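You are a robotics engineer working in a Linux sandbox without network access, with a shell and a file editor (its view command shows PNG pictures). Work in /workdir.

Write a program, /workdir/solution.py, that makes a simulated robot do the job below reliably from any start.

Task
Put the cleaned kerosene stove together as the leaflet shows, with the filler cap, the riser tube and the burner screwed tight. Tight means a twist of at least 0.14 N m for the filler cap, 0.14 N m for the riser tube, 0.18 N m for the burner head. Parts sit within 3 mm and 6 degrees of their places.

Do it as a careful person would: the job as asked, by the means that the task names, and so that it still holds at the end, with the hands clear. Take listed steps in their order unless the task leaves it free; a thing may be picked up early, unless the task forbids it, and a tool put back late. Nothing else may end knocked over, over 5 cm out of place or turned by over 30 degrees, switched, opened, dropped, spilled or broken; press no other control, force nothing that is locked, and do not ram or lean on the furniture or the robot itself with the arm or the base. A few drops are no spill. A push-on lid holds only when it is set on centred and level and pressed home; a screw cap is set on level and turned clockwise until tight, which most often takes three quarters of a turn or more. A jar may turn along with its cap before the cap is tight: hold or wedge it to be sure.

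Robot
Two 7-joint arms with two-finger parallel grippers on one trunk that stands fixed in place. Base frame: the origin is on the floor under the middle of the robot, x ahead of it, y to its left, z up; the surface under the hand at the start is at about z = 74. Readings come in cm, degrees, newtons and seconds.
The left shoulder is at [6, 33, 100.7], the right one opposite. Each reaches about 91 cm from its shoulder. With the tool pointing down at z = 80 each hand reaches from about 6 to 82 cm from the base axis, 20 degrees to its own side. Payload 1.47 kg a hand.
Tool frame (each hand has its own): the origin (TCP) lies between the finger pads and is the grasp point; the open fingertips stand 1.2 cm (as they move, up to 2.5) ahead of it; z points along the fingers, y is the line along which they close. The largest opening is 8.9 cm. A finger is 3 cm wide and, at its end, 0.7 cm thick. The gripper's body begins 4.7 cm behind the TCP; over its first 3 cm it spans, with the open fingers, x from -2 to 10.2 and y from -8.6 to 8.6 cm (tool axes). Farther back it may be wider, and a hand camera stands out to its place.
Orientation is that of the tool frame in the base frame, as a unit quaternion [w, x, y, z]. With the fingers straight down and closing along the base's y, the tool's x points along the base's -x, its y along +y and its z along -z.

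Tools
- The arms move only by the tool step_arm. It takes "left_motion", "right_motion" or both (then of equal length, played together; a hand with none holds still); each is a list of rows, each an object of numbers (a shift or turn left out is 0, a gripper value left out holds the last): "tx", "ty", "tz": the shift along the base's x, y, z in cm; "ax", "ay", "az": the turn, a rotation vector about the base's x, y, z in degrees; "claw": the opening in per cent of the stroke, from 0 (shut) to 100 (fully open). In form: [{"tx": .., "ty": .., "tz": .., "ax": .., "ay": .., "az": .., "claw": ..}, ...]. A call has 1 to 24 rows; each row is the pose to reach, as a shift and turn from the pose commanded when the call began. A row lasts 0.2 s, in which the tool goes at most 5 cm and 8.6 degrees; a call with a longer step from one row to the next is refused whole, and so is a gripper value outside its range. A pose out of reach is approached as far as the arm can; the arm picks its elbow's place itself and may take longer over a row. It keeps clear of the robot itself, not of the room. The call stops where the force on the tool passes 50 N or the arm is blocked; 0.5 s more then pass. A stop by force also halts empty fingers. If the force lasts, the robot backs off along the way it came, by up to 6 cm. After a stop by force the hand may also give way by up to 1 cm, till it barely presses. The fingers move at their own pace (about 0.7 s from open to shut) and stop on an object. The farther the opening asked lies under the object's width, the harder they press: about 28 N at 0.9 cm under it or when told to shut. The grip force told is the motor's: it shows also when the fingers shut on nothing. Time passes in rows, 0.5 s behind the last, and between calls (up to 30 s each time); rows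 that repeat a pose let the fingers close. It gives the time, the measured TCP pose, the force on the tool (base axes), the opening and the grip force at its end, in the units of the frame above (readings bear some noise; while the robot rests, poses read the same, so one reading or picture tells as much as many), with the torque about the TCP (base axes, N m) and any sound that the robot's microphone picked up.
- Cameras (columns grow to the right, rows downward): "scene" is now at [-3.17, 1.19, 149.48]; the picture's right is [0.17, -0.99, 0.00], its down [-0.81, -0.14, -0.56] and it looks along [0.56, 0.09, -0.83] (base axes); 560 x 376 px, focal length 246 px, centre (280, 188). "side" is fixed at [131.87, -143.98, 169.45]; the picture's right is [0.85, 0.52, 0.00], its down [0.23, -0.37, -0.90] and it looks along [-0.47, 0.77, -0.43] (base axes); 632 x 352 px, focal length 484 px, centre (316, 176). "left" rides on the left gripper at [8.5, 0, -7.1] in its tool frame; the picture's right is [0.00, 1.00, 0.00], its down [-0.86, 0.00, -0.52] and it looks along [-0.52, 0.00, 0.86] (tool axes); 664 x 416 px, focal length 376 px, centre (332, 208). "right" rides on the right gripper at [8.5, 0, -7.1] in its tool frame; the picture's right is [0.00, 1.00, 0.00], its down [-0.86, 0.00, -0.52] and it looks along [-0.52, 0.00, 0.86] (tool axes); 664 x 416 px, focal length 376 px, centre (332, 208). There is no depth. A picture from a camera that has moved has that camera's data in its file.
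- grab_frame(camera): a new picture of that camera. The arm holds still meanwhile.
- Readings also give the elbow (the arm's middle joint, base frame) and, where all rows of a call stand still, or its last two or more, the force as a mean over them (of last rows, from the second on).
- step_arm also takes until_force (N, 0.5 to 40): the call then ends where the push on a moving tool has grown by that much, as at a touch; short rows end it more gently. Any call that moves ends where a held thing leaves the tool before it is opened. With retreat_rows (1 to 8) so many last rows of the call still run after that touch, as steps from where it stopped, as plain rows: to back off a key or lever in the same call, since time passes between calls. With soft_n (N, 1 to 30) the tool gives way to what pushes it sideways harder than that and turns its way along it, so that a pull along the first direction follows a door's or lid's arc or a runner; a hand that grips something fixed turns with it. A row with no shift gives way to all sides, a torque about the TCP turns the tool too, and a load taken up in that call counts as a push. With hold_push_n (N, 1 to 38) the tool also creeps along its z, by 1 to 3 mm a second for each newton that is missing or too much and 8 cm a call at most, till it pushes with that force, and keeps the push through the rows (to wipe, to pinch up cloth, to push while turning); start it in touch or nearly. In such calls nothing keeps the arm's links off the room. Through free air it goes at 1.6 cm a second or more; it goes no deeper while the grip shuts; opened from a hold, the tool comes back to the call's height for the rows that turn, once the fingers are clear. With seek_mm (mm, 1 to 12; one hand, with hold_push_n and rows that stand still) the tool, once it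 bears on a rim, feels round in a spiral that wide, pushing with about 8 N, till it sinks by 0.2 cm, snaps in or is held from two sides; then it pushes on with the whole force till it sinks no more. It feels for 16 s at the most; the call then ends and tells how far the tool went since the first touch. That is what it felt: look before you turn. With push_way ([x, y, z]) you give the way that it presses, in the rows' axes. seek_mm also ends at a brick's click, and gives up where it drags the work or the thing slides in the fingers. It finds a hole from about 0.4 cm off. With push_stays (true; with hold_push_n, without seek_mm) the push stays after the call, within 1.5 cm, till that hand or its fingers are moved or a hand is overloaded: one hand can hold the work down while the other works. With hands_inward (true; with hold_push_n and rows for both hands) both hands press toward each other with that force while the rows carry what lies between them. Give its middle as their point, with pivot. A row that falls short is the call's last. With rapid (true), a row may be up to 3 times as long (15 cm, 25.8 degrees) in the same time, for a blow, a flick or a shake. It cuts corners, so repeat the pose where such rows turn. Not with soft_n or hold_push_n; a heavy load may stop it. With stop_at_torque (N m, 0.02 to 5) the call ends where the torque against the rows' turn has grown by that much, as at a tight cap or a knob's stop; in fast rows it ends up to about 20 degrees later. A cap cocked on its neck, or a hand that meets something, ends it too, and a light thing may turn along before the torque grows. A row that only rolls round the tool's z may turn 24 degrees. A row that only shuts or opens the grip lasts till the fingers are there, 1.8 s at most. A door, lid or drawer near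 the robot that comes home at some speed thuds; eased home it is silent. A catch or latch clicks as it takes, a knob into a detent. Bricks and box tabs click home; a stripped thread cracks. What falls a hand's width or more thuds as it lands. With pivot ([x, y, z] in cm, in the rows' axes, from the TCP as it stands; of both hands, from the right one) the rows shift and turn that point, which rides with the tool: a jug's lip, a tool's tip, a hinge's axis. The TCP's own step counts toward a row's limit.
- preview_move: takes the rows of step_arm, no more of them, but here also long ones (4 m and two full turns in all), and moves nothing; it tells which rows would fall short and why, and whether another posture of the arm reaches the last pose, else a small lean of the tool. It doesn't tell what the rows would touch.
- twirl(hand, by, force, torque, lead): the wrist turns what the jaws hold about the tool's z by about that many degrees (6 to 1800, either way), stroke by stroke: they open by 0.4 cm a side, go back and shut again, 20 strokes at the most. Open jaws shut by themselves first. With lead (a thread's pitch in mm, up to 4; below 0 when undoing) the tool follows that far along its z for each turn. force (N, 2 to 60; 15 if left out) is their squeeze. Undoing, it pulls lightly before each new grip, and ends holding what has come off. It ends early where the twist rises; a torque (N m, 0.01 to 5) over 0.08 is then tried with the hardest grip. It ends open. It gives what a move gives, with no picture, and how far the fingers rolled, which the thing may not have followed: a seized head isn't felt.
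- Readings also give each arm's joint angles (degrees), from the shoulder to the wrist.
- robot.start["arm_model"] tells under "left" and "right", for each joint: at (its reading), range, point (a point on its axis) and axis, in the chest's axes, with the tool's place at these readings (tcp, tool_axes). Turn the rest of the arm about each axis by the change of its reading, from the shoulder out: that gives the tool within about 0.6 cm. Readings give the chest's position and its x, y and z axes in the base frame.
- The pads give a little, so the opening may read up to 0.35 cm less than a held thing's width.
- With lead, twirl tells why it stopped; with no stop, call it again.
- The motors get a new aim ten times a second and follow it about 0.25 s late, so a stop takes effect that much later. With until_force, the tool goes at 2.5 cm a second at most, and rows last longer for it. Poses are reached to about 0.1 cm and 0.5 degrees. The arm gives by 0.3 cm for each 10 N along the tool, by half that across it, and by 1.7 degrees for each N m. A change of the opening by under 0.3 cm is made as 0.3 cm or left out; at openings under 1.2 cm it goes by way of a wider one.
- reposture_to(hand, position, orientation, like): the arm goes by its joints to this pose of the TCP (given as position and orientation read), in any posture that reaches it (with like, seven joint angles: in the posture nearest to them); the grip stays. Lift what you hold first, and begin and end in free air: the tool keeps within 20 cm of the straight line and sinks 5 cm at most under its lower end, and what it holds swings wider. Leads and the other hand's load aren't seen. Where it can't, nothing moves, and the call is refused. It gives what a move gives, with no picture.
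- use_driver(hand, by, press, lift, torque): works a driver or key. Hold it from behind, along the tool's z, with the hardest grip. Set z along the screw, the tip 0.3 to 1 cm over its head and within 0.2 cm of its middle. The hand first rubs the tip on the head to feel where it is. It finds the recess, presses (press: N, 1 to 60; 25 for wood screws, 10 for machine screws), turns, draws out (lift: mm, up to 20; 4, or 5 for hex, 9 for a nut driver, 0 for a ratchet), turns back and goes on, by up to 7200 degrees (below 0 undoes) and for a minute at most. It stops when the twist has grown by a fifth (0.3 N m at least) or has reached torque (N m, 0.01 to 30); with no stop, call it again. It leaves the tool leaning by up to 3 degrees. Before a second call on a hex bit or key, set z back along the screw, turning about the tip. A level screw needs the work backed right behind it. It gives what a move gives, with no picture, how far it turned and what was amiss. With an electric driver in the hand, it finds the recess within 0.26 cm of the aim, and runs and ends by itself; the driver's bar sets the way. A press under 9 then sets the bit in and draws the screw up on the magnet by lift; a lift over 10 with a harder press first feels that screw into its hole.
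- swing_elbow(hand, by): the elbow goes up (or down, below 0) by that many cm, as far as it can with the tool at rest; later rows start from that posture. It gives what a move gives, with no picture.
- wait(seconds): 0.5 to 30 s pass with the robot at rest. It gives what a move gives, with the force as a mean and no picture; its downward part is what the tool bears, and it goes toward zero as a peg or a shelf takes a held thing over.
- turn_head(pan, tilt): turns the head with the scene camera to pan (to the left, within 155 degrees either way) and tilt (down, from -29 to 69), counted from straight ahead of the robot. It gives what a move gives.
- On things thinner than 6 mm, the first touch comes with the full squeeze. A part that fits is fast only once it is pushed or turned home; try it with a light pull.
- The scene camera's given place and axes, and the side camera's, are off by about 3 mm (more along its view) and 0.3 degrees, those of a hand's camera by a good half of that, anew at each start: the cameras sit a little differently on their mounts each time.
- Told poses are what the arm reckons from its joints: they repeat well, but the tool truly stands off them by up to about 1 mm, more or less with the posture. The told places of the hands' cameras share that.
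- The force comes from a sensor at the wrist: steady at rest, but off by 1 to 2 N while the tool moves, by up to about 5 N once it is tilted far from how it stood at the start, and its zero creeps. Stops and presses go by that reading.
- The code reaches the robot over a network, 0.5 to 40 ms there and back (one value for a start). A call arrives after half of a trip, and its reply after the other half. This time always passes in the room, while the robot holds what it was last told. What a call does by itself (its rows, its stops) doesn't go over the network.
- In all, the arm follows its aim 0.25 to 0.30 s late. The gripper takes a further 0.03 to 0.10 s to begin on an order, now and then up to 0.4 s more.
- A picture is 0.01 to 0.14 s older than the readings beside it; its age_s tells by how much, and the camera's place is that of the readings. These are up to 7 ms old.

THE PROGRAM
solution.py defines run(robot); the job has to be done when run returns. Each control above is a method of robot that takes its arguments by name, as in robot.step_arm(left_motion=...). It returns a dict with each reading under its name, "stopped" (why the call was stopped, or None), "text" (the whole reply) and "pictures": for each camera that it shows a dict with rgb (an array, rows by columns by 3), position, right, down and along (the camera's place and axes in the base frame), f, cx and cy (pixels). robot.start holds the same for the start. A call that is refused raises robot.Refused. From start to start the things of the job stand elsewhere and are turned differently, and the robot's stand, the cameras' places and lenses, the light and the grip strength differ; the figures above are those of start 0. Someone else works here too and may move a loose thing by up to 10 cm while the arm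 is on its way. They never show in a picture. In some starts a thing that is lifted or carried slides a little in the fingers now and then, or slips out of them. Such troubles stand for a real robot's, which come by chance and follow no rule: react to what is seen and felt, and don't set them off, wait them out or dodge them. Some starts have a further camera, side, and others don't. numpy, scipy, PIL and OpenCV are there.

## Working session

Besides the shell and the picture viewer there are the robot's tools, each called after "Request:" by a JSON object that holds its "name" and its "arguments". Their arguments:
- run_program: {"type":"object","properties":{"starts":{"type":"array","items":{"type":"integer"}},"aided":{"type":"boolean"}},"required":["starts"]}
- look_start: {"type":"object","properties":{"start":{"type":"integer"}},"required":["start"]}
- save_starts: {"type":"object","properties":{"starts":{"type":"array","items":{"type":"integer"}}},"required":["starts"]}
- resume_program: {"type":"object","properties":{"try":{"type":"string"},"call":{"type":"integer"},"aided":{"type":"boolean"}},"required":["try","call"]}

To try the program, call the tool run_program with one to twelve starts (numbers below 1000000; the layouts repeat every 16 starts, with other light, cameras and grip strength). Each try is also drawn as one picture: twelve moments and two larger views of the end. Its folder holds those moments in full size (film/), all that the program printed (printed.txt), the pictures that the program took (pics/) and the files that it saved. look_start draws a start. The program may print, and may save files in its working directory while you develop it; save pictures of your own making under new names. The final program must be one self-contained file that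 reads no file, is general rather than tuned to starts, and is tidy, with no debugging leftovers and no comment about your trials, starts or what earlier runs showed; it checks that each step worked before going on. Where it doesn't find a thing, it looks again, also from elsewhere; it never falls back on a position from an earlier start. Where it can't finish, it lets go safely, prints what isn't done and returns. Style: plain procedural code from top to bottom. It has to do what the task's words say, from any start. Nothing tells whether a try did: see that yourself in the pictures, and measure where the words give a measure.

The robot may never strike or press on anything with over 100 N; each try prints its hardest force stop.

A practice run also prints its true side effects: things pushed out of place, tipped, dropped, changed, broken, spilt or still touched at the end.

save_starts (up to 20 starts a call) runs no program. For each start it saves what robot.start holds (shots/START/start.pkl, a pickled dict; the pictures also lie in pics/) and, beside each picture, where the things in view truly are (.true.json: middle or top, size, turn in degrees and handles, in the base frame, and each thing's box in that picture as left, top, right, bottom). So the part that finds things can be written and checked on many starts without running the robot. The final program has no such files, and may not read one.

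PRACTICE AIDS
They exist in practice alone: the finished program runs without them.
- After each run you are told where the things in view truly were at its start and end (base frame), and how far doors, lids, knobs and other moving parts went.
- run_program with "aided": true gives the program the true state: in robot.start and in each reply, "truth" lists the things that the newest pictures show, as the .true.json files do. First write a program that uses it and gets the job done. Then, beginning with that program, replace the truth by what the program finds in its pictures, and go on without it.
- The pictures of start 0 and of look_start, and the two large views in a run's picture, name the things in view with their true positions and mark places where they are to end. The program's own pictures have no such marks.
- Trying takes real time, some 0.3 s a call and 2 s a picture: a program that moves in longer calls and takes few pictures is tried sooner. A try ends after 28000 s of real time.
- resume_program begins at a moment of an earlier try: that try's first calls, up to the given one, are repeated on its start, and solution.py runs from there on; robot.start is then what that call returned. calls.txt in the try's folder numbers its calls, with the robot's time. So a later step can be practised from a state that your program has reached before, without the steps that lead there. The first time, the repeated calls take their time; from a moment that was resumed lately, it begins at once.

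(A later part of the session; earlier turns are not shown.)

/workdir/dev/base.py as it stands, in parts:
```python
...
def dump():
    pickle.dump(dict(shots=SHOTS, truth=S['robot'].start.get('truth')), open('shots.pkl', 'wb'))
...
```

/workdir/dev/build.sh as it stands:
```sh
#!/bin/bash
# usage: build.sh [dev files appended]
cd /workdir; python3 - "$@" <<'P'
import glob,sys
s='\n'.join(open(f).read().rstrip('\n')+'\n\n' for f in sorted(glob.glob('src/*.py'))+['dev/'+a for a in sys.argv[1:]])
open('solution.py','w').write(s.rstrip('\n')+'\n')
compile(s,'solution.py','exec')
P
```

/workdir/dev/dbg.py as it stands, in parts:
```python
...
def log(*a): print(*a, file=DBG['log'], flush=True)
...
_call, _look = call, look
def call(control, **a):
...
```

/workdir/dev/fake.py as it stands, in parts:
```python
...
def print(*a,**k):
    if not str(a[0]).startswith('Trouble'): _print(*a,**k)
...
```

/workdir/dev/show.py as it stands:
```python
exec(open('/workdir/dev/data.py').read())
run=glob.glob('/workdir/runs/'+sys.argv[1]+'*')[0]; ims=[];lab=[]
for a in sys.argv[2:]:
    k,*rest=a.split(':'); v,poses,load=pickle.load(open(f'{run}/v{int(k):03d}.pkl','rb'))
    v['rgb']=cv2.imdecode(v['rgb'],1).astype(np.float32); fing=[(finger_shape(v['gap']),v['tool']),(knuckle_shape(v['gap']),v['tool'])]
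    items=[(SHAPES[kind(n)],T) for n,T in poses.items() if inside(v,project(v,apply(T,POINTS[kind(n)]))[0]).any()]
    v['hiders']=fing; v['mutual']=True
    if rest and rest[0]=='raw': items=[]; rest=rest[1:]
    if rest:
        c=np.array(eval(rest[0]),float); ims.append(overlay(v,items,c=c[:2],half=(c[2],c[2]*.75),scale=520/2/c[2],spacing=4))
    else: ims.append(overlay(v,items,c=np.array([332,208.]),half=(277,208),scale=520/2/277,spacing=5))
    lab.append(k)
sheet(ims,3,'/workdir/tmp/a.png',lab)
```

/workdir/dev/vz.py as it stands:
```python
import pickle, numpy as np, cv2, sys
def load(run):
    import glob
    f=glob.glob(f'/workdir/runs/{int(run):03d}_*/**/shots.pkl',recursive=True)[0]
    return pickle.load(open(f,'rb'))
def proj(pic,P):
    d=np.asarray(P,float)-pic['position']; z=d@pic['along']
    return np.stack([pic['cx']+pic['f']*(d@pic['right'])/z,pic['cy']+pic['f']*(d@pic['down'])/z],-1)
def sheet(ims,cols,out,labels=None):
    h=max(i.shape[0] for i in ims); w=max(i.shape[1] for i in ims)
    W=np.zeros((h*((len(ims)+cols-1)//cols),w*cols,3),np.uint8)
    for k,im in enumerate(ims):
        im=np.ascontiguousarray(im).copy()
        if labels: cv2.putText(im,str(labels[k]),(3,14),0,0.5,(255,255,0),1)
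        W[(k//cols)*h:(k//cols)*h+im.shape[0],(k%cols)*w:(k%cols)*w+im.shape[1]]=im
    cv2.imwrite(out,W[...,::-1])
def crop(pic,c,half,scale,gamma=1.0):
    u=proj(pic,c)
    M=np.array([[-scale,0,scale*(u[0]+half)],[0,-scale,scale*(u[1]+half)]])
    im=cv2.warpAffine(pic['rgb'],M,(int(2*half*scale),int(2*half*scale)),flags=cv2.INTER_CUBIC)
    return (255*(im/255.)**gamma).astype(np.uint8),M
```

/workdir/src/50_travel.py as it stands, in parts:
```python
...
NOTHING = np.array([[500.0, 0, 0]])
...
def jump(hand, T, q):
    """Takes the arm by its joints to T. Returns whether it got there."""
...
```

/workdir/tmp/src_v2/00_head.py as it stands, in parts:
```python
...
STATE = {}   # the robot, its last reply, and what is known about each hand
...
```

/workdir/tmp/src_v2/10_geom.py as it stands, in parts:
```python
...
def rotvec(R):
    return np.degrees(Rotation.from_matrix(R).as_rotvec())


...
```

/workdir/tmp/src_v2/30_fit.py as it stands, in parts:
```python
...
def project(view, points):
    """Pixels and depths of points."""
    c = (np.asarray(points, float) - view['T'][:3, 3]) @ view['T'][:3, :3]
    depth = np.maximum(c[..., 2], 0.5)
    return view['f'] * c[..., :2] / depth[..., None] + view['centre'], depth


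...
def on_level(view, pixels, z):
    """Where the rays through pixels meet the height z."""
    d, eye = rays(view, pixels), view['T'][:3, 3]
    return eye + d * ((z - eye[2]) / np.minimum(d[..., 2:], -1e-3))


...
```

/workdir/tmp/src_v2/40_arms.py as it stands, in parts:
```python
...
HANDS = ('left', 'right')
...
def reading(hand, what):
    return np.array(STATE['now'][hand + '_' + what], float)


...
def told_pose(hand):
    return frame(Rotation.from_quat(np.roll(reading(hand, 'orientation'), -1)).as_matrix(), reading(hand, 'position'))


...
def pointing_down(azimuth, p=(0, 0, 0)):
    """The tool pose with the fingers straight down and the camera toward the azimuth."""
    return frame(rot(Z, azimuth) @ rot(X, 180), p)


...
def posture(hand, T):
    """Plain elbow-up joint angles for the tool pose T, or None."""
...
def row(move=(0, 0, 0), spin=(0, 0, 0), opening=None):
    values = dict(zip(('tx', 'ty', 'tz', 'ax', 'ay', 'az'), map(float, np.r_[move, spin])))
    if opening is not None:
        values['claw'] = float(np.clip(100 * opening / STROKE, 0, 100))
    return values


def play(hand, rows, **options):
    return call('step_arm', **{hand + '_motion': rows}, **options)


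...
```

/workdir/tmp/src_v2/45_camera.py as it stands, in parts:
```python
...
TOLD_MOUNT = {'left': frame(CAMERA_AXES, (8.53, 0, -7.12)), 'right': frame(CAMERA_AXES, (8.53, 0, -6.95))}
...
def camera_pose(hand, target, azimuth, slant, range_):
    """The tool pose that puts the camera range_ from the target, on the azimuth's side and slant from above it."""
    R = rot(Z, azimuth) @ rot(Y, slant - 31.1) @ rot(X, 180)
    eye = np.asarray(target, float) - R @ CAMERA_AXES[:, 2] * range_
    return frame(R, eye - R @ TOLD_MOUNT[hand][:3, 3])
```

View /workdir/tmp/a.png

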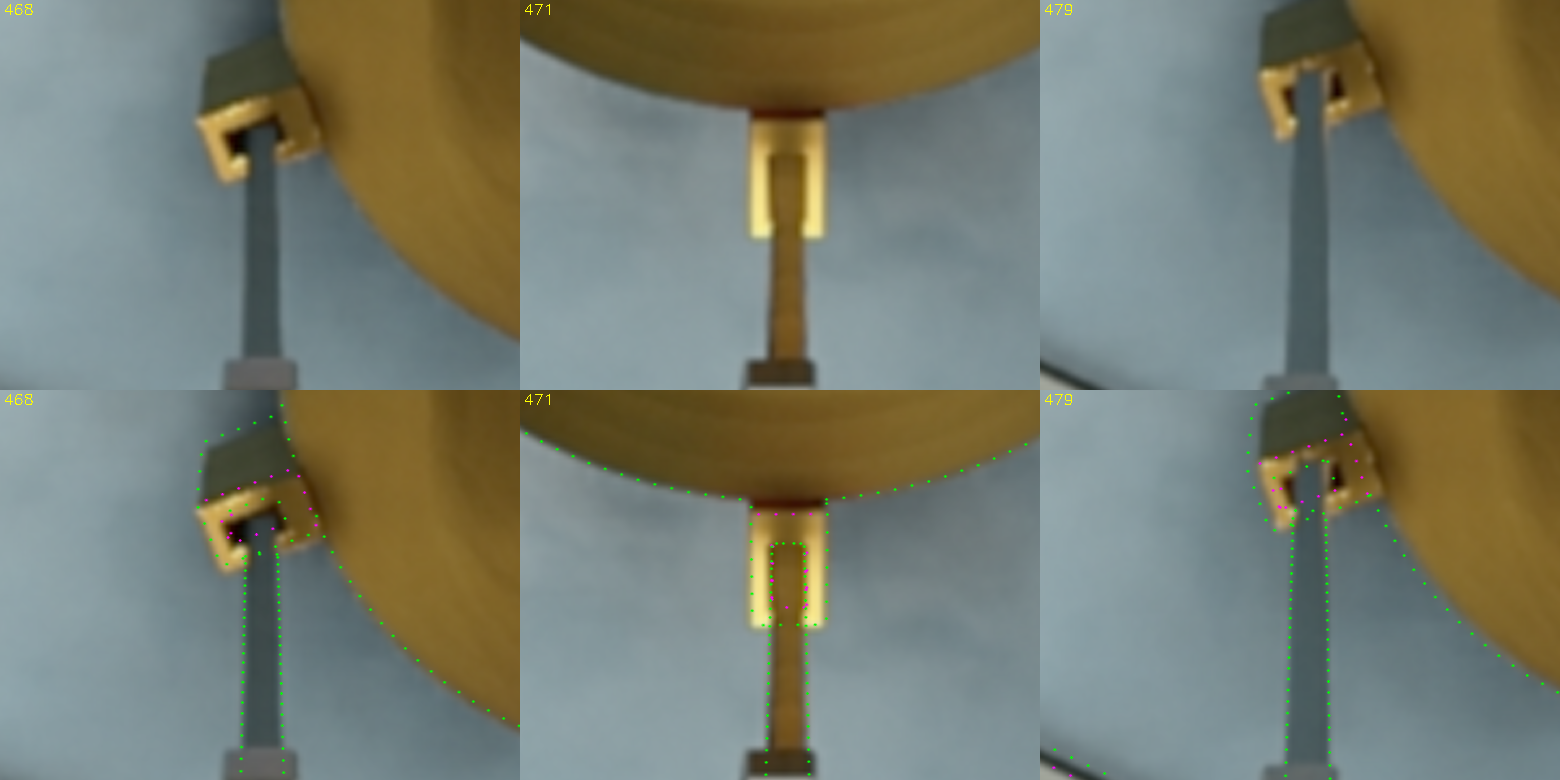

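View /workdir/runs/017_start8/film.png

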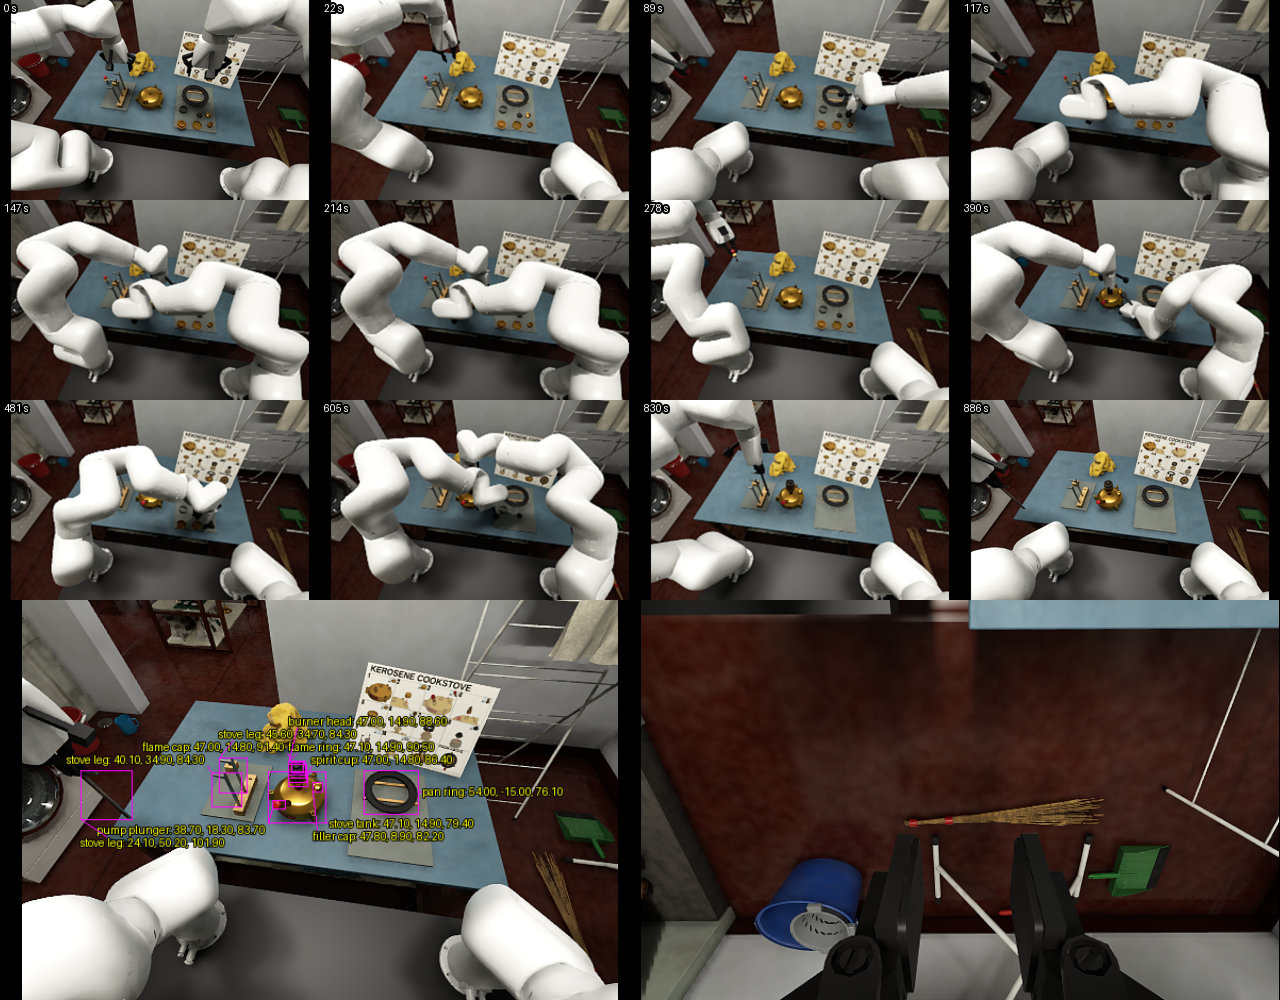

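```bash
cd /workdir && export OMP_NUM_THREADS=1 && awk '$1>=398 && $1<=437 || /seen tank/ && NR>520 && NR<580' runs/017_start2/log.txt | cut -c1-170; ls runs/017_start2 | grep 'v4[0-7]' | tr '\n' ' '; python3 dev/show.py 017_start2 403 422 424 435 437 461
```

```text
398 step l  p[47.43  9.51 97.2 ] f[ 0.3  0.2 -0.4] m[-0.04  0.07 -0.02] g5.89/0 
399 repo l  p[ 50.78   7.84 102.07] f[ 0.3  0.  -0.4] m[ 0.    0.07 -0.03] g5.89/0 
400 step l  p[ 50.77   7.84 102.07] f[ 0.2  0.  -0.5] m[ 0.    0.07 -0.02] g8.89/0 
401 look left
402 repo l  p[ 45.93   6.07 102.13] f[ 0.4  0.1 -0.5] m[ 0.    0.09 -0.02] g8.89/0 
403 look left
  seen tank 0.44 [47.59  9.48 79.51] tilt 0.1 168.1
404 repo l  p[ 23.84  51.87 112.01] f[ 0.5 -0.1 -0.5] m[ 0.01  0.1  -0.02] g8.89/0 
405 repo r  p[ 40.24 -19.35  87.63] f[ 0.  -0.2  0.1] m[ 0.01 -0.01  0.01] g5.03/0 
406 step r  p[ 40.24 -19.37  87.62] f[-0.1 -0.2  0.1] m[ 0.02 -0.02  0.01] g8.89/0 
407 look right
408 repo r  p[ 43.85 -23.05  87.56] f[-0.2  0.1  0. ] m[-0.03 -0.03 -0.01] g8.89/0 
409 look right
410 repo r  p[ 40.23 -22.94  83.6 ] f[ 0.1 -0.2  0.1] m[0.02 0.01 0.01] g8.89/0 
411 step r  p[ 40.24 -22.93  83.61] f[-0.1 -0.1 -0.1] m[ 0.   -0.02  0.01] g5.38/0 
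412 look right
413 step r  p[ 40.28 -22.92  82.15] f[ 0.   0.1 -0.1] m[-0.03 -0.01  0.01] g4.41/0 
414 step r  p[ 40.27 -22.91  82.15] f[-0.1  0.   0.1] m[-0.02 -0.02  0.01] g4.41/0 
415 step r  p[ 40.29 -22.94  82.  ] f[-0.1 -0.3  0. ] m[ 0.03 -0.01  0.01] g4.41/0 
416 step r  p[ 40.28 -22.93  82.14] f[-0.1  0.  -0.1] m[-0.02 -0.02  0.01] g4.41/0 
417 step r {'until_force': 4} p[ 40.28 -22.93  78.67] f[ 0.   0.  -0.1] m[-0.02  0.    0.01] g4.41/0 
418 step r  p[ 40.28 -22.93  78.68] f[-0.1  0.  -0.1] m[-0.01 -0.01  0.01] g2.26/28 
419 step r  p[ 40.28 -22.95  84.68] f[ 0.1  0.  -0.6] m[-0.01  0.01  0.01] g2.26/27 
420 step r  p[ 40.31 -22.95  87.67] f[-0.1 -0.1 -0.7] m[ 0.   -0.01  0.01] g2.26/28 
421 repo r  p[47.61  9.37 98.63] f[ 0.  -0.1 -0.2] m[0.01 0.   0.  ] g2.22/26 
422 look right
423 repo r  p[47.65  9.37 98.56] f[ 0.   0.1 -0.6] m[-0.02 -0.01  0.02] g2.22/26 
424 look right
  seen tank 0.34 [47.54  9.33 79.38] tilt 0.2 168.2
425 step r  p[47.45  9.39 95.68] f[ 0.   0.  -0.3] m[-0.01  0.    0.  ] g2.22/26 
426 step r  p[47.46  9.31 95.57] f[-0.1  0.  -0.5] m[-0.02 -0.01  0.  ] g2.22/26 
427 step r  p[47.49  9.19 95.57] f[ 0.   0.  -0.2] m[-0.02 -0.01  0.01] g2.22/26 
428 step r  p[47.44  9.32 95.64] f[ 0.  -0.2 -0.4] m[0.01 0.01 0.01] g2.22/26 
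429 step r {'until_force': 5} p[47.54  9.37 94.9 ] f[ 1.   0.7 -0.3] m[ 0.02 -0.05  0.  ] g2.22/26 stopped in row 5 (right hand): the force on the tool changed by as much
430 step r {'hold_push_n': 9, 'seek_mm': 4} p[47.64  9.34 94.31] f[-2.6  1.5  7. ] m[-0.02  0.03 -0.01] g2.22/26 
431 step r  p[47.62  9.34 94.31] f[-0.1  0.   0.1] m[-0.02 -0.02  0.01] g3.12/0 
432 step r  p[47.9   9.19 98.67] f[-0.2  0.   0. ] m[-0.01 -0.04  0.01] g3.12/0 
433 repo r  p[ 50.28  11.81 108.15] f[-0.1  0.  -0.4] m[-0.01 -0.03  0.01] g3.12/0 
434 step r  p[ 50.27  11.82 108.12] f[-0.3  0.  -0.3] m[-0.01 -0.05  0.  ] g8.89/0 
435 look right
436 repo r  p[ 45.13  12.09 103.21] f[ 0.  -0.1 -0.1] m[ 0.   -0.02  0.03] g8.89/0 
437 look right
  seen tank 0.3 [47.57  9.32 79.38] tilt 0.2 166.3
v401.pkl v403.pkl v407.pkl v409.pkl v412.pkl v422.pkl v424.pkl v435.pkl v437.pkl v440.pkl v444.pkl v448.pkl v458.pkl v461.pkl v469.pkl v471.pkl v473.pkl v475.pkl v477.pkl v479.pkl 
```

View /workdir/tmp/a.png

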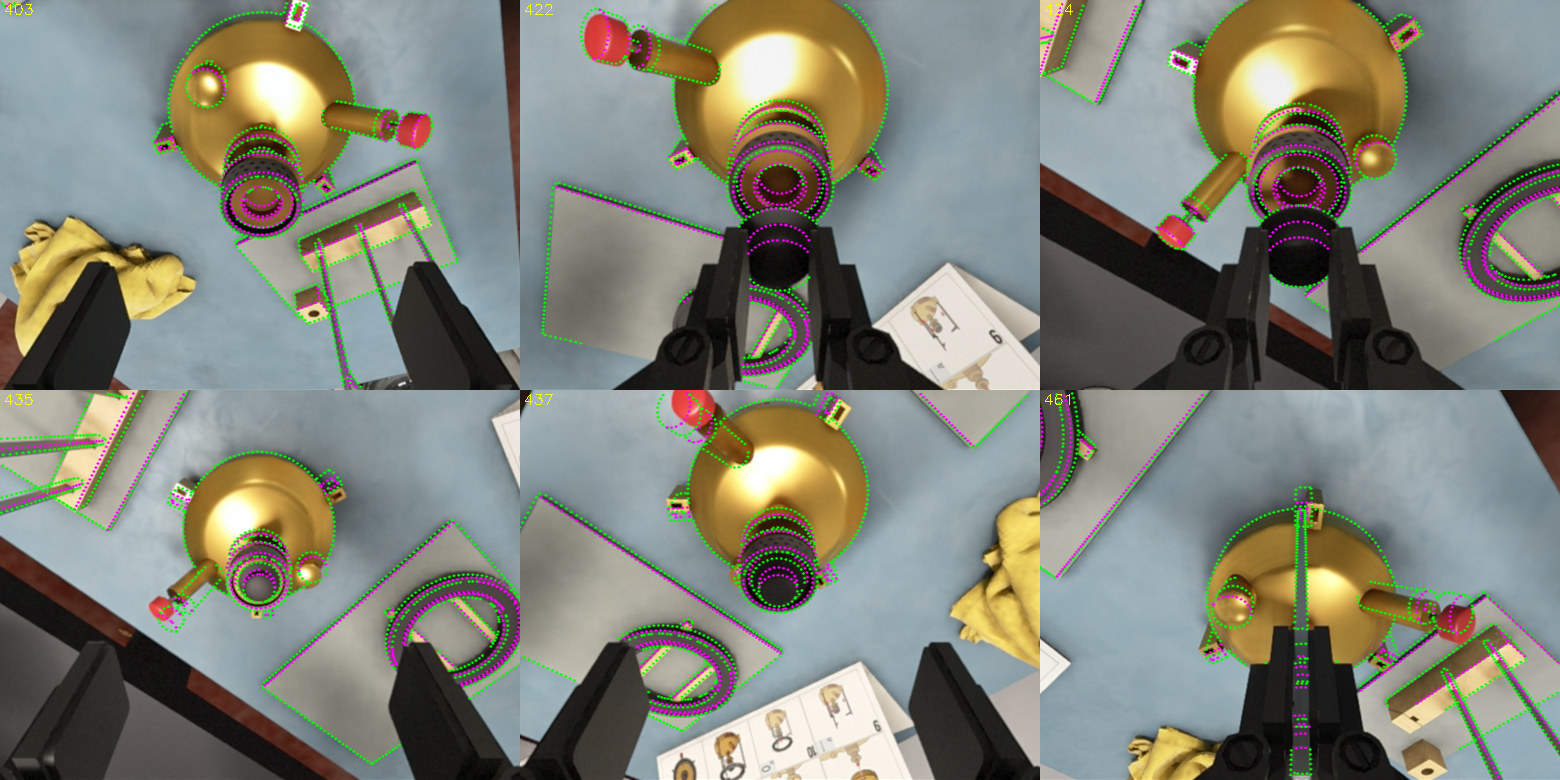

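```bash
cd /workdir && ls runs/017_start2 | grep -v '^v[0-9]' ; sed -n '424,431p' runs/017_start2/calls.txt | cut -c1-600; wc runs/017_start2/calls.txt
```

```text
calls.txt
cp_done_burner_head.pkl
cp_done_filler_cap.pkl
cp_done_flame_cap.pkl
cp_done_flame_ring.pkl
cp_done_pump_plunger.pkl
cp_done_riser_tube.pkl
cp_done_spirit_cup.pkl
cp_put_burner_head.pkl
cp_put_filler_cap.pkl
cp_put_first_leg.pkl
cp_put_flame_cap.pkl
cp_put_flame_ring.pkl
cp_put_pump_plunger.pkl
cp_put_riser_tube.pkl
cp_put_spirit_cup.pkl
cp_surveyed.pkl
film
film.png
log.txt
pics
printed.txt
solution.py
424 719.9 s grab_frame
425 722.5 s step_arm
426 723.4 s step_arm
427 724.3 s step_arm
428 725.3 s step_arm
429 726.9 s step_arm
430 744.4 s step_arm
431 746.0 s step_arm
  819  3276 18643 runs/017_start2/calls.txt
```

```bash
cd /workdir && cat > dev/e9.py <<'E'
def run(robot):
    STATE.update(robot=robot, now=robot.start, clutter=NOTHING, surveys=0, mounted=[], taken=set(), tried=Counter(), engaged='right')
    for hand in HANDS:
        STATE[hand] = {'bias': np.eye(4), 'mount': TOLD_MOUNT[hand], 'load': None, 'holds tank': False}
    h = 'right'
    T = pointing_down(200, (47, -10, 102))
    jump(h, T, posture(h, T))
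    C = T.copy(); out = []
    def st(label, d, n=2, **o):
        d = np.array(d, float)
        k = max(1, int(np.linalg.norm(d) / o.pop('pace', 2.5) + .99))
        play(h, [row(d * (i + 1) / k) for i in range(k)] + [row(d)] * (n - 1), **o)
        C[:3, 3] += d
        P = told_pose(h)
        log('ERR', label, d, 'e', P[:3, 3] - C[:3, 3], rotvec(P[:3, :3] @ C[:3, :3].T), STATE['now']['stopped'] or '')
    for i in range(4): st('still', [0, 0, 0])
    for i in range(3):
        st('down', [0, 0, -3]); st('up', [0, 0, 3])
    for i in range(6): st('tiny', [0.03, 0, 0])
    for i in range(6): st('small', [0, 0.1, 0])
    for i in range(2): st('still', [0, 0, 0], 6)
    for i in range(6): st('slow', [0, 0, -0.5], 2, pace=0.3)
    for i in range(3):
        st('slowup', [0, 0, 3], 2, pace=0.3); st('force', [0, 0, -3], 2, pace=0.3, until_force=5)
    for i in range(3):
        call('wait', seconds=1); P = told_pose(h); log('ERR wait', P[:3, 3] - C[:3, 3])
    for i in range(4):
        st('long', [0, 5 * (-1) ** i, 0], 6)
E
dev/build.sh dbg.py e9.py
```

```text
(no output)
```

Request:
{"name": "run_program", "arguments": {"starts": [2]}}

```text
start 2: the program ran to its end; ended at 63 s after 44 calls; force stops 0; side effects: none; picture: runs/018_start2/film.png
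truly, at the start (base frame, cm): stove tank middle [47.4, 9.6, 79.4], turned -101.0 degrees; spirit cup middle [33.5, -20.0, 75.4], turned -90.0 degrees; flame ring middle [46.3, -6.6, 75.5], turned -74.0 degrees; flame cap middle [40.3, -22.9, 75.9], turned 136.0 degrees; pump plunger middle [42.2, 36.2, 78.4], turned 59.0 degrees; stove leg middle [37.5, 29.7, 84.3], turned -84.0 degrees; stove leg middle [43.0, 30.3, 84.3], turned -84.0 degrees; stove leg middle [48.4, 30.8, 84.3], turned -84.0 degrees; pan ring middle [54.0, -20.0, 76.1], turned -90.0 degrees; filler cap middle [41.0, -29.0, 75.6], turned -90.0 degrees; riser tube middle [33.5, -28.5, 77.1], turned -90.0 degrees; burner head middle [37.7, -11.4, 77.2], turned 28.0 degrees; burner parts board middle [46.5, -20.0, 74.8], turned -90.0 degrees; leg rack middle [45.7, 32.6, 75.9], turned -84.0 degrees
truly, at the end (base frame, cm): stove tank middle [47.4, 9.6, 79.4], turned -101.0 degrees; spirit cup middle [33.5, -20.0, 75.4], turned -90.0 degrees; flame ring middle [46.3, -6.6, 75.5], turned -74.0 degrees; flame cap middle [40.3, -22.9, 75.9], turned 136.0 degrees; pump plunger middle [42.2, 36.2, 78.4], turned 59.0 degrees; stove leg middle [37.5, 29.7, 84.3], turned -84.0 degrees; stove leg middle [43.0, 30.3, 84.3], turned -84.0 degrees; stove leg middle [48.4, 30.8, 84.3], turned -84.0 degrees; pan ring middle [54.0, -20.0, 76.1], turned -90.0 degrees; filler cap middle [41.0, -29.0, 75.6], turned -90.0 degrees; riser tube middle [33.5, -28.5, 77.1], turned -90.0 degrees; burner head middle [37.7, -11.4, 77.2], turned 28.0 degrees; burner parts board middle [46.5, -20.0, 74.8], turned -90.0 degrees; stove leaflet middle [78.0, -24.0, 87.3], turned -102.0 degrees; leg rack middle [45.7, 32.6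, 75.9], turned -84.0 degrees
```

```bash
cd /workdir && grep ERR $(ls -d runs/018*|head -1)/log.txt
```

```text
ERR still [0. 0. 0.] e [ 0.02  0.03 -0.01] [-0.02  0.11  0.28] 
ERR still [0. 0. 0.] e [ 0.02  0.04 -0.01] [-0.02  0.11  0.28] 
ERR still [0. 0. 0.] e [ 0.02  0.04 -0.01] [-0.02  0.11  0.28] 
ERR still [0. 0. 0.] e [ 0.02  0.04 -0.01] [-0.02  0.11  0.28] 
ERR down [ 0.  0. -3.] e [-0.04  0.    0.03] [-0.02  0.11  0.15] 
ERR up [0. 0. 3.] e [-0.03  0.    0.03] [-0.02  0.11  0.15] 
ERR down [ 0.  0. -3.] e [ 0.06  0.03 -0.04] [-0.02  0.11  0.15] 
ERR up [0. 0. 3.] e [0.01 0.01 0.01] [-0.   -0.    0.15] 
ERR down [ 0.  0. -3.] e [ 0.02 -0.01  0.01] [-0.02  0.11  0.15] 
ERR up [0. 0. 3.] e [-0.02 -0.04 -0.02] [-0.02  0.11  0.15] 
ERR tiny [0.03 0.   0.  ] e [-0.03 -0.03 -0.01] [-0.02  0.11  0.15] 
ERR tiny [0.03 0.   0.  ] e [ 0.06 -0.02  0.  ] [-0.02  0.11  0.15] 
ERR tiny [0.03 0.   0.  ] e [ 0.03 -0.02  0.  ] [-0.02  0.11  0.15] 
ERR tiny [0.03 0.   0.  ] e [-0.   -0.02  0.  ] [-0.02  0.11  0.15] 
ERR tiny [0.03 0.   0.  ] e [-0.03 -0.02  0.  ] [-0.02  0.11  0.15] 
ERR tiny [0.03 0.   0.  ] e [0.01 0.   0.02] [-0.02  0.11  0.15] 
ERR small [0.  0.1 0. ] e [-0.01  0.03  0.01] [-0.02  0.11  0.28] 
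ERR small [0.  0.1 0. ] e [-0.03  0.02 -0.01] [-0.02  0.11  0.28] 
ERR small [0.  0.1 0. ] e [-0.04  0.03  0.  ] [-0.02  0.11  0.28] 
ERR small [0.  0.1 0. ] e [-0.04  0.04 -0.03] [-0.02  0.11  0.28] 
ERR small [0.  0.1 0. ] e [0.03 0.05 0.  ] [-0.02  0.11  0.28] 
ERR small [0.  0.1 0. ] e [0.01 0.05 0.  ] [-0.02  0.11  0.28] 
ERR still [0. 0. 0.] e [0.02 0.03 0.  ] [-0.02  0.11  0.15] 
ERR still [0. 0. 0.] e [0.02 0.03 0.  ] [-0.02  0.11  0.15] 
ERR slow [ 0.   0.  -0.5] e [-0.01  0.03  0.01] [-0.02  0.11  0.15] 
ERR slow [ 0.   0.  -0.5] e [ 0.02  0.03 -0.02] [-0.02  0.11  0.15] 
ERR slow [ 0.   0.  -0.5] e [-0.01  0.02  0.01] [-0.02  0.11  0.15] 
ERR slow [ 0.   0.  -0.5] e [-0.    0.01 -0.04] [-0.02  0.11  0.15] 
ERR slow [ 0.   0.  -0.5] e [-0.01  0.02  0.01] [-0.02  0.11  0.15] 
ERR slow [ 0.   0.  -0.5] e [-0.02  0.02 -0.06] [-0.02  0.11  0.15] 
ERR slowup [0. 0. 3.] e [-0.    0.03  0.01] [-0.02  0.11  0.15] 
ERR force [ 0.  0. -3.] e [ 0.01  0.03 -0.02] [-0.02  0.11  0.28] 
ERR slowup [0. 0. 3.] e [-0.    0.03  0.  ] [-0.02  0.11  0.15] 
ERR force [ 0.  0. -3.] e [ 0.01  0.02 -0.01] [-0.02  0.11  0.15] 
ERR slowup [0. 0. 3.] e [-0.   -0.02  0.01] [-0.02  0.11  0.15] 
ERR force [ 0.  0. -3.] e [ 0.01 -0.02 -0.04] [-0.02  0.11  0.15] 
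ERR wait [ 0.01 -0.01 -0.01]
ERR wait [ 0.01 -0.01 -0.01]
ERR wait [ 0.01 -0.01 -0.01]
ERR long [0. 5. 0.] e [-0.06 -0.01 -0.01] [-0.02  0.11  0.28] 
ERR long [ 0. -5.  0.] e [-0.01 -0.01  0.  ] [-0.02  0.11  0.15] 
ERR long [0. 5. 0.] e [-0.04 -0.01  0.01] [-0.02  0.11  0.15] 
ERR long [ 0. -5.  0.] e [-0.01 -0.02  0.  ] [-0.02  0.11  0.28] 
```

```bash
cd /workdir && cat > dev/e9.py <<'E'
def run(robot):
    STATE.update(robot=robot, now=robot.start, clutter=NOTHING, surveys=0, mounted=[], taken=set(), tried=Counter(), engaged='right')
    for hand in HANDS:
        STATE[hand] = {'bias': np.eye(4), 'mount': TOLD_MOUNT[hand], 'load': None, 'holds tank': False}
    h = 'right'
    T = camera_pose(h, (38, -20, 75), 200, 25, 20)
    jump(h, T, posture(h, T))
    C = T.copy(); out = []
    for d in [[0, 0, 0]] + [[0.03, 0, 0]] * 10 + [[0, 0.03, 0]] * 10 + [[0, 0, -1]] * 3:
        play(h, [row(d)] * 2); C[:3, 3] += d
        v = _look(h)
        out.append((C.copy(), told_pose(h), v['tool'], v['rgb'].mean(2), v['f'], v['centre'], reading(h, 'joint angles')))
    pickle.dump(out, open('out.pkl', 'wb'))
E
dev/build.sh dbg.py e9.py
```

```text
(no output)
```

Request:
{"name": "run_program", "arguments": {"starts": [2]}}

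```text
start 2: the program crashed; ended at 0 s after 0 calls; force stops 0; side effects: none; picture: runs/019_start2/film.png
truly, at the start (base frame, cm): stove tank middle [47.4, 9.6, 79.4], turned -101.0 degrees; spirit cup middle [33.5, -20.0, 75.4], turned -90.0 degrees; flame ring middle [46.3, -6.6, 75.5], turned -74.0 degrees; flame cap middle [40.3, -22.9, 75.9], turned 136.0 degrees; pump plunger middle [42.2, 36.2, 78.4], turned 59.0 degrees; stove leg middle [37.5, 29.7, 84.3], turned -84.0 degrees; stove leg middle [43.0, 30.3, 84.3], turned -84.0 degrees; stove leg middle [48.4, 30.8, 84.3], turned -84.0 degrees; pan ring middle [54.0, -20.0, 76.1], turned -90.0 degrees; filler cap middle [41.0, -29.0, 75.6], turned -90.0 degrees; riser tube middle [33.5, -28.5, 77.1], turned -90.0 degrees; burner head middle [37.7, -11.4, 77.2], turned 28.0 degrees; burner parts board middle [46.5, -20.0, 74.8], turned -90.0 degrees; leg rack middle [45.7, 32.6, 75.9], turned -84.0 degrees
truly, at the end (base frame, cm): stove tank middle [47.4, 9.6, 79.4], turned -101.0 degrees; spirit cup middle [33.5, -20.0, 75.4], turned -90.0 degrees; flame ring middle [46.3, -6.6, 75.5], turned -74.0 degrees; flame cap middle [40.3, -22.9, 75.9], turned 136.0 degrees; pump plunger middle [42.2, 36.2, 78.4], turned 59.0 degrees; stove leg middle [37.5, 29.7, 84.3], turned -84.0 degrees; stove leg middle [43.0, 30.3, 84.3], turned -84.0 degrees; stove leg middle [48.4, 30.8, 84.3], turned -84.0 degrees; pan ring middle [54.0, -20.0, 76.1], turned -90.0 degrees; filler cap middle [41.0, -29.0, 75.6], turned -90.0 degrees; riser tube middle [33.5, -28.5, 77.1], turned -90.0 degrees; burner head middle [37.7, -11.4, 77.2], turned 28.0 degrees; burner parts board middle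 [46.5, -20.0, 74.8], turned -90.0 degrees; leg rack middle [45.7, 32.6, 75.9], turned -84.0 degrees
Traceback (most recent call last):
  File "solution.py", line 1741, in run
    jump(h, T, posture(h, T))
    ~~~~^^^^^^^^^^^^^^^^^^^^^
  File "solution.py", line 943, in jump
    call('reposture_to', hand=hand, position=told[:3, 3].tolist(), like=q.tolist(),
                                                                        ^^^^^^^^
AttributeError: 'NoneType' object has no attribute 'tolist'
```

```bash
cd /workdir && cat > tmp/q.py <<'E'
exec(open('/workdir/dev/data.py').read())
np.set_printoptions(precision=3,suppress=True,linewidth=200)
out=pickle.load(open(glob.glob('/workdir/runs/019*/out.pkl')[0],'rb'))
def view(T,o): return {'T':T@TOLD_MOUNT['right'],'f':o[4],'centre':o[5]}
o0=out[0]; im0=o0[3].astype(np.uint8)
mask=np.zeros(im0.shape,np.uint8); mask[20:230,150:520]=1
p0=cv2.goodFeaturesToTrack(im0,150,0.03,6,mask=mask)
for o in out[:21]:
    p1,st,_=cv2.calcOpticalFlowPyrLK(im0,o[3].astype(np.uint8),p0,None,winSize=(21,21))
    r=[]
    for k in (0,1,2):
        P=on_level(view(o0[k],o0),p0[:,0],75.8); u=project(view(o[k],o),P)[0]
        r.append(np.median(p1[:,0]-u,0))
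    print(np.median(p1-p0,0)[0],'res cmd',r[0],'told',r[1],'pic',r[2],'e',o[1][:3,3]-o[0][:3,3],o[6])
E
python3 tmp/q.py
```

```text
Traceback (most recent call last):
  File "/workdir/tmp/q.py", line 3, in <module>
    out=pickle.load(open(glob.glob('/workdir/runs/019*/out.pkl')[0],'rb'))
                         ~~~~~~~~~~~~~~~~~~~~~~~~~~~~~~~~~~~~~~~^^^
IndexError: list index out of range
```

```bash
cd /workdir && sed -i 's/(38, -20, 75), 200, 25, 20/(42, -18, 75), 20, 25, 20/' dev/e9.py && sed -i 's/019\*/020*/' tmp/q.py && dev/build.sh dbg.py e9.py
```

```text
(no output)
```

Request:
{"name": "run_program", "arguments": {"starts": [2]}}

```text
start 2: the program ran to its end; ended at 27 s after 49 calls; force stops 0; side effects: none; picture: runs/020_start2/film.png
truly, at the start (base frame, cm): stove tank middle [47.4, 9.6, 79.4], turned -101.0 degrees; spirit cup middle [33.5, -20.0, 75.4], turned -90.0 degrees; flame ring middle [46.3, -6.6, 75.5], turned -74.0 degrees; flame cap middle [40.3, -22.9, 75.9], turned 136.0 degrees; pump plunger middle [42.2, 36.2, 78.4], turned 59.0 degrees; stove leg middle [37.5, 29.7, 84.3], turned -84.0 degrees; stove leg middle [43.0, 30.3, 84.3], turned -84.0 degrees; stove leg middle [48.4, 30.8, 84.3], turned -84.0 degrees; pan ring middle [54.0, -20.0, 76.1], turned -90.0 degrees; filler cap middle [41.0, -29.0, 75.6], turned -90.0 degrees; riser tube middle [33.5, -28.5, 77.1], turned -90.0 degrees; burner head middle [37.7, -11.4, 77.2], turned 28.0 degrees; burner parts board middle [46.5, -20.0, 74.8], turned -90.0 degrees; leg rack middle [45.7, 32.6, 75.9], turned -84.0 degrees
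truly, at the end (base frame, cm): stove tank middle [47.4, 9.6, 79.4], turned -101.0 degrees; spirit cup middle [33.5, -20.0, 75.4], turned -90.0 degrees; flame ring middle [46.3, -6.6, 75.5], turned -74.0 degrees; flame cap middle [40.3, -22.9, 75.9], turned 136.0 degrees; pump plunger middle [42.2, 36.2, 78.4], turned 59.0 degrees; stove leg middle [37.5, 29.7, 84.3], turned -84.0 degrees; stove leg middle [43.0, 30.3, 84.3], turned -84.0 degrees; stove leg middle [48.4, 30.8, 84.3], turned -84.0 degrees; pan ring middle [54.0, -20.0, 76.1], turned -90.0 degrees; filler cap middle [41.0, -29.0, 75.6], turned -90.0 degrees; riser tube middle [33.5, -28.5, 77.1], turned -90.0 degrees; burner head middle [37.7, -11.4, 77.2], turned 28.0 degrees; burner parts board middle [46.5, -20.0, 74.8], turned -90.0 degrees; stove leaflet middle [78.0, -24.0, 87.3], turned -102.0 degrees; leg rack middle [45.7, 32.6, 75.9], turned -84.0 degrees
```

```bash
cd /workdir && python3 tmp/q.py
```

```text
[0. 0.] res cmd [0. 0.] told [0. 0.] pic [0. 0.] e [-0.036  0.028 -0.009] [ 24.5  -6.9  -1.8 147.2  -0.9  33.7   3.4]
[ 0.036 -0.08 ] res cmd [ 0.171 -0.634] told [ 0.131 -0.161] pic [ 0.155 -0.105] e [-0.066  0.028 -0.019] [ 24.5  -6.9  -1.8 147.2  -0.9  33.7   3.4]
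[-2.64   1.646] res cmd [-2.379  0.349] told [-0.288 -0.898] pic [-0.383 -0.662] e [ 0.044 -0.042 -0.029] [ 24.4  -6.8  -1.9 147.   -0.9  33.7   3.2]
[-2.521  1.685] res cmd [-1.922 -0.298] told [-0.09  -0.675] pic [-0.162 -0.732] e [ 0.004 -0.042 -0.029] [ 24.4  -6.8  -1.9 147.   -0.9  33.7   3.2]
[-2.562  1.563] res cmd [-1.93  -1.044] told [-0.209 -0.715] pic [-0.443 -0.823] e [-0.026 -0.042 -0.029] [ 24.4  -6.8  -1.9 147.   -0.9  33.7   3.2]
[-2.571  3.777] res cmd [-1.939  0.725] told [-0.586  0.077] pic [-0.915 -0.415] e [ 0.014 -0.022 -0.009] [ 24.4  -6.6  -1.9 146.8  -0.8  33.7   3.2]
[-2.34   4.132] res cmd [-1.164  0.251] told [-0.027  0.384] pic [0.014 0.016] e [-0.026 -0.022 -0.019] [ 24.4  -6.6  -1.9 146.8  -0.8  33.7   3.2]
[-2.091  4.162] res cmd [-1.217 -0.085] told [-0.184  0.458] pic [-0.321  0.243] e [-0.056 -0.022 -0.019] [ 24.4  -6.6  -1.9 146.8  -0.8  33.7   3.2]
[-2.095  6.908] res cmd [-0.964  1.591] told [0.541 0.455] pic [0.359 0.154] e [ 0.034 -0.022 -0.009] [ 24.4  -6.4  -1.9 146.6  -0.8  33.7   3.1]
[-2.627  5.776] res cmd [-1.544  0.3  ] told [0.084 0.088] pic [-0.57  -0.498] e [-0.006 -0.032 -0.019] [ 24.4  -6.4  -1.9 146.6  -0.8  33.7   3.1]
[-2.144  6.643] res cmd [-0.536  0.239] told [0.736 0.547] pic [0.136 0.28 ] e [-0.036 -0.032 -0.019] [ 24.4  -6.4  -1.9 146.6  -0.8  33.7   3.1]
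[-2.05   6.774] res cmd [-1.091  0.025] told [0.836 0.582] pic [0.387 0.254] e [-0.036 -0.062 -0.019] [ 24.4  -6.4  -1.9 146.6  -0.8  33.7   3.1]
[-2.068  6.678] res cmd [-1.717 -0.16 ] told [0.784 0.567] pic [0.223 0.242] e [-0.036 -0.092 -0.019] [ 24.4  -6.4  -1.9 146.6  -0.8  33.7   3.1]
[-0.129  6.377] res cmd [-0.863 -0.674] told [-0.517 -0.082] pic [-0.557 -0.446] e [-0.056  0.008 -0.009] [ 24.4  -6.4  -1.8 146.6  -0.8  33.7   3.3]
[0.113 7.185] res cmd [-0.902 -0.386] told [0.219 0.613] pic [-0.094  0.129] e [-0.066 -0.032 -0.019] [ 24.4  -6.4  -1.8 146.6  -0.8  33.7   3.3]
[-0.143  7.167] res cmd [-1.859 -0.866] told [0.14  0.376] pic [-0.2   -0.043] e [-0.056 -0.062 -0.019] [ 24.4  -6.4  -1.8 146.6  -0.8  33.7   3.3]
[1.068 8.795] res cmd [-0.727  1.288] told [-0.995 -0.33 ] pic [-1.041 -0.745] e [0.034 0.048 0.001] [ 24.5  -6.2  -1.7 146.4  -0.8  33.8   3.4]
[1.941 9.53 ] res cmd [-1.287  1.256] told [-0.562 -0.221] pic [-0.842 -0.773] e [0.034 0.008 0.001] [ 24.5  -6.2  -1.7 146.4  -0.8  33.8   3.4]
[2.084 9.835] res cmd [-1.872  1.059] told [-0.476 -0.112] pic [-0.779 -0.613] e [ 0.034 -0.022  0.001] [ 24.5  -6.2  -1.7 146.4  -0.8  33.8   3.4]
[3.37  9.069] res cmd [-0.221  0.878] told [-0.745 -0.626] pic [-0.67  -0.592] e [0.024 0.058 0.001] [ 24.5  -6.1  -1.6 146.3  -0.8  33.8   3.6]
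[ 4.436 10.159] res cmd [-0.848  0.996] told [-0.409 -0.246] pic [-0.433  0.061] e [0.024 0.018 0.001] [ 24.5  -6.1  -1.6 146.3  -0.8  33.8   3.6]
```

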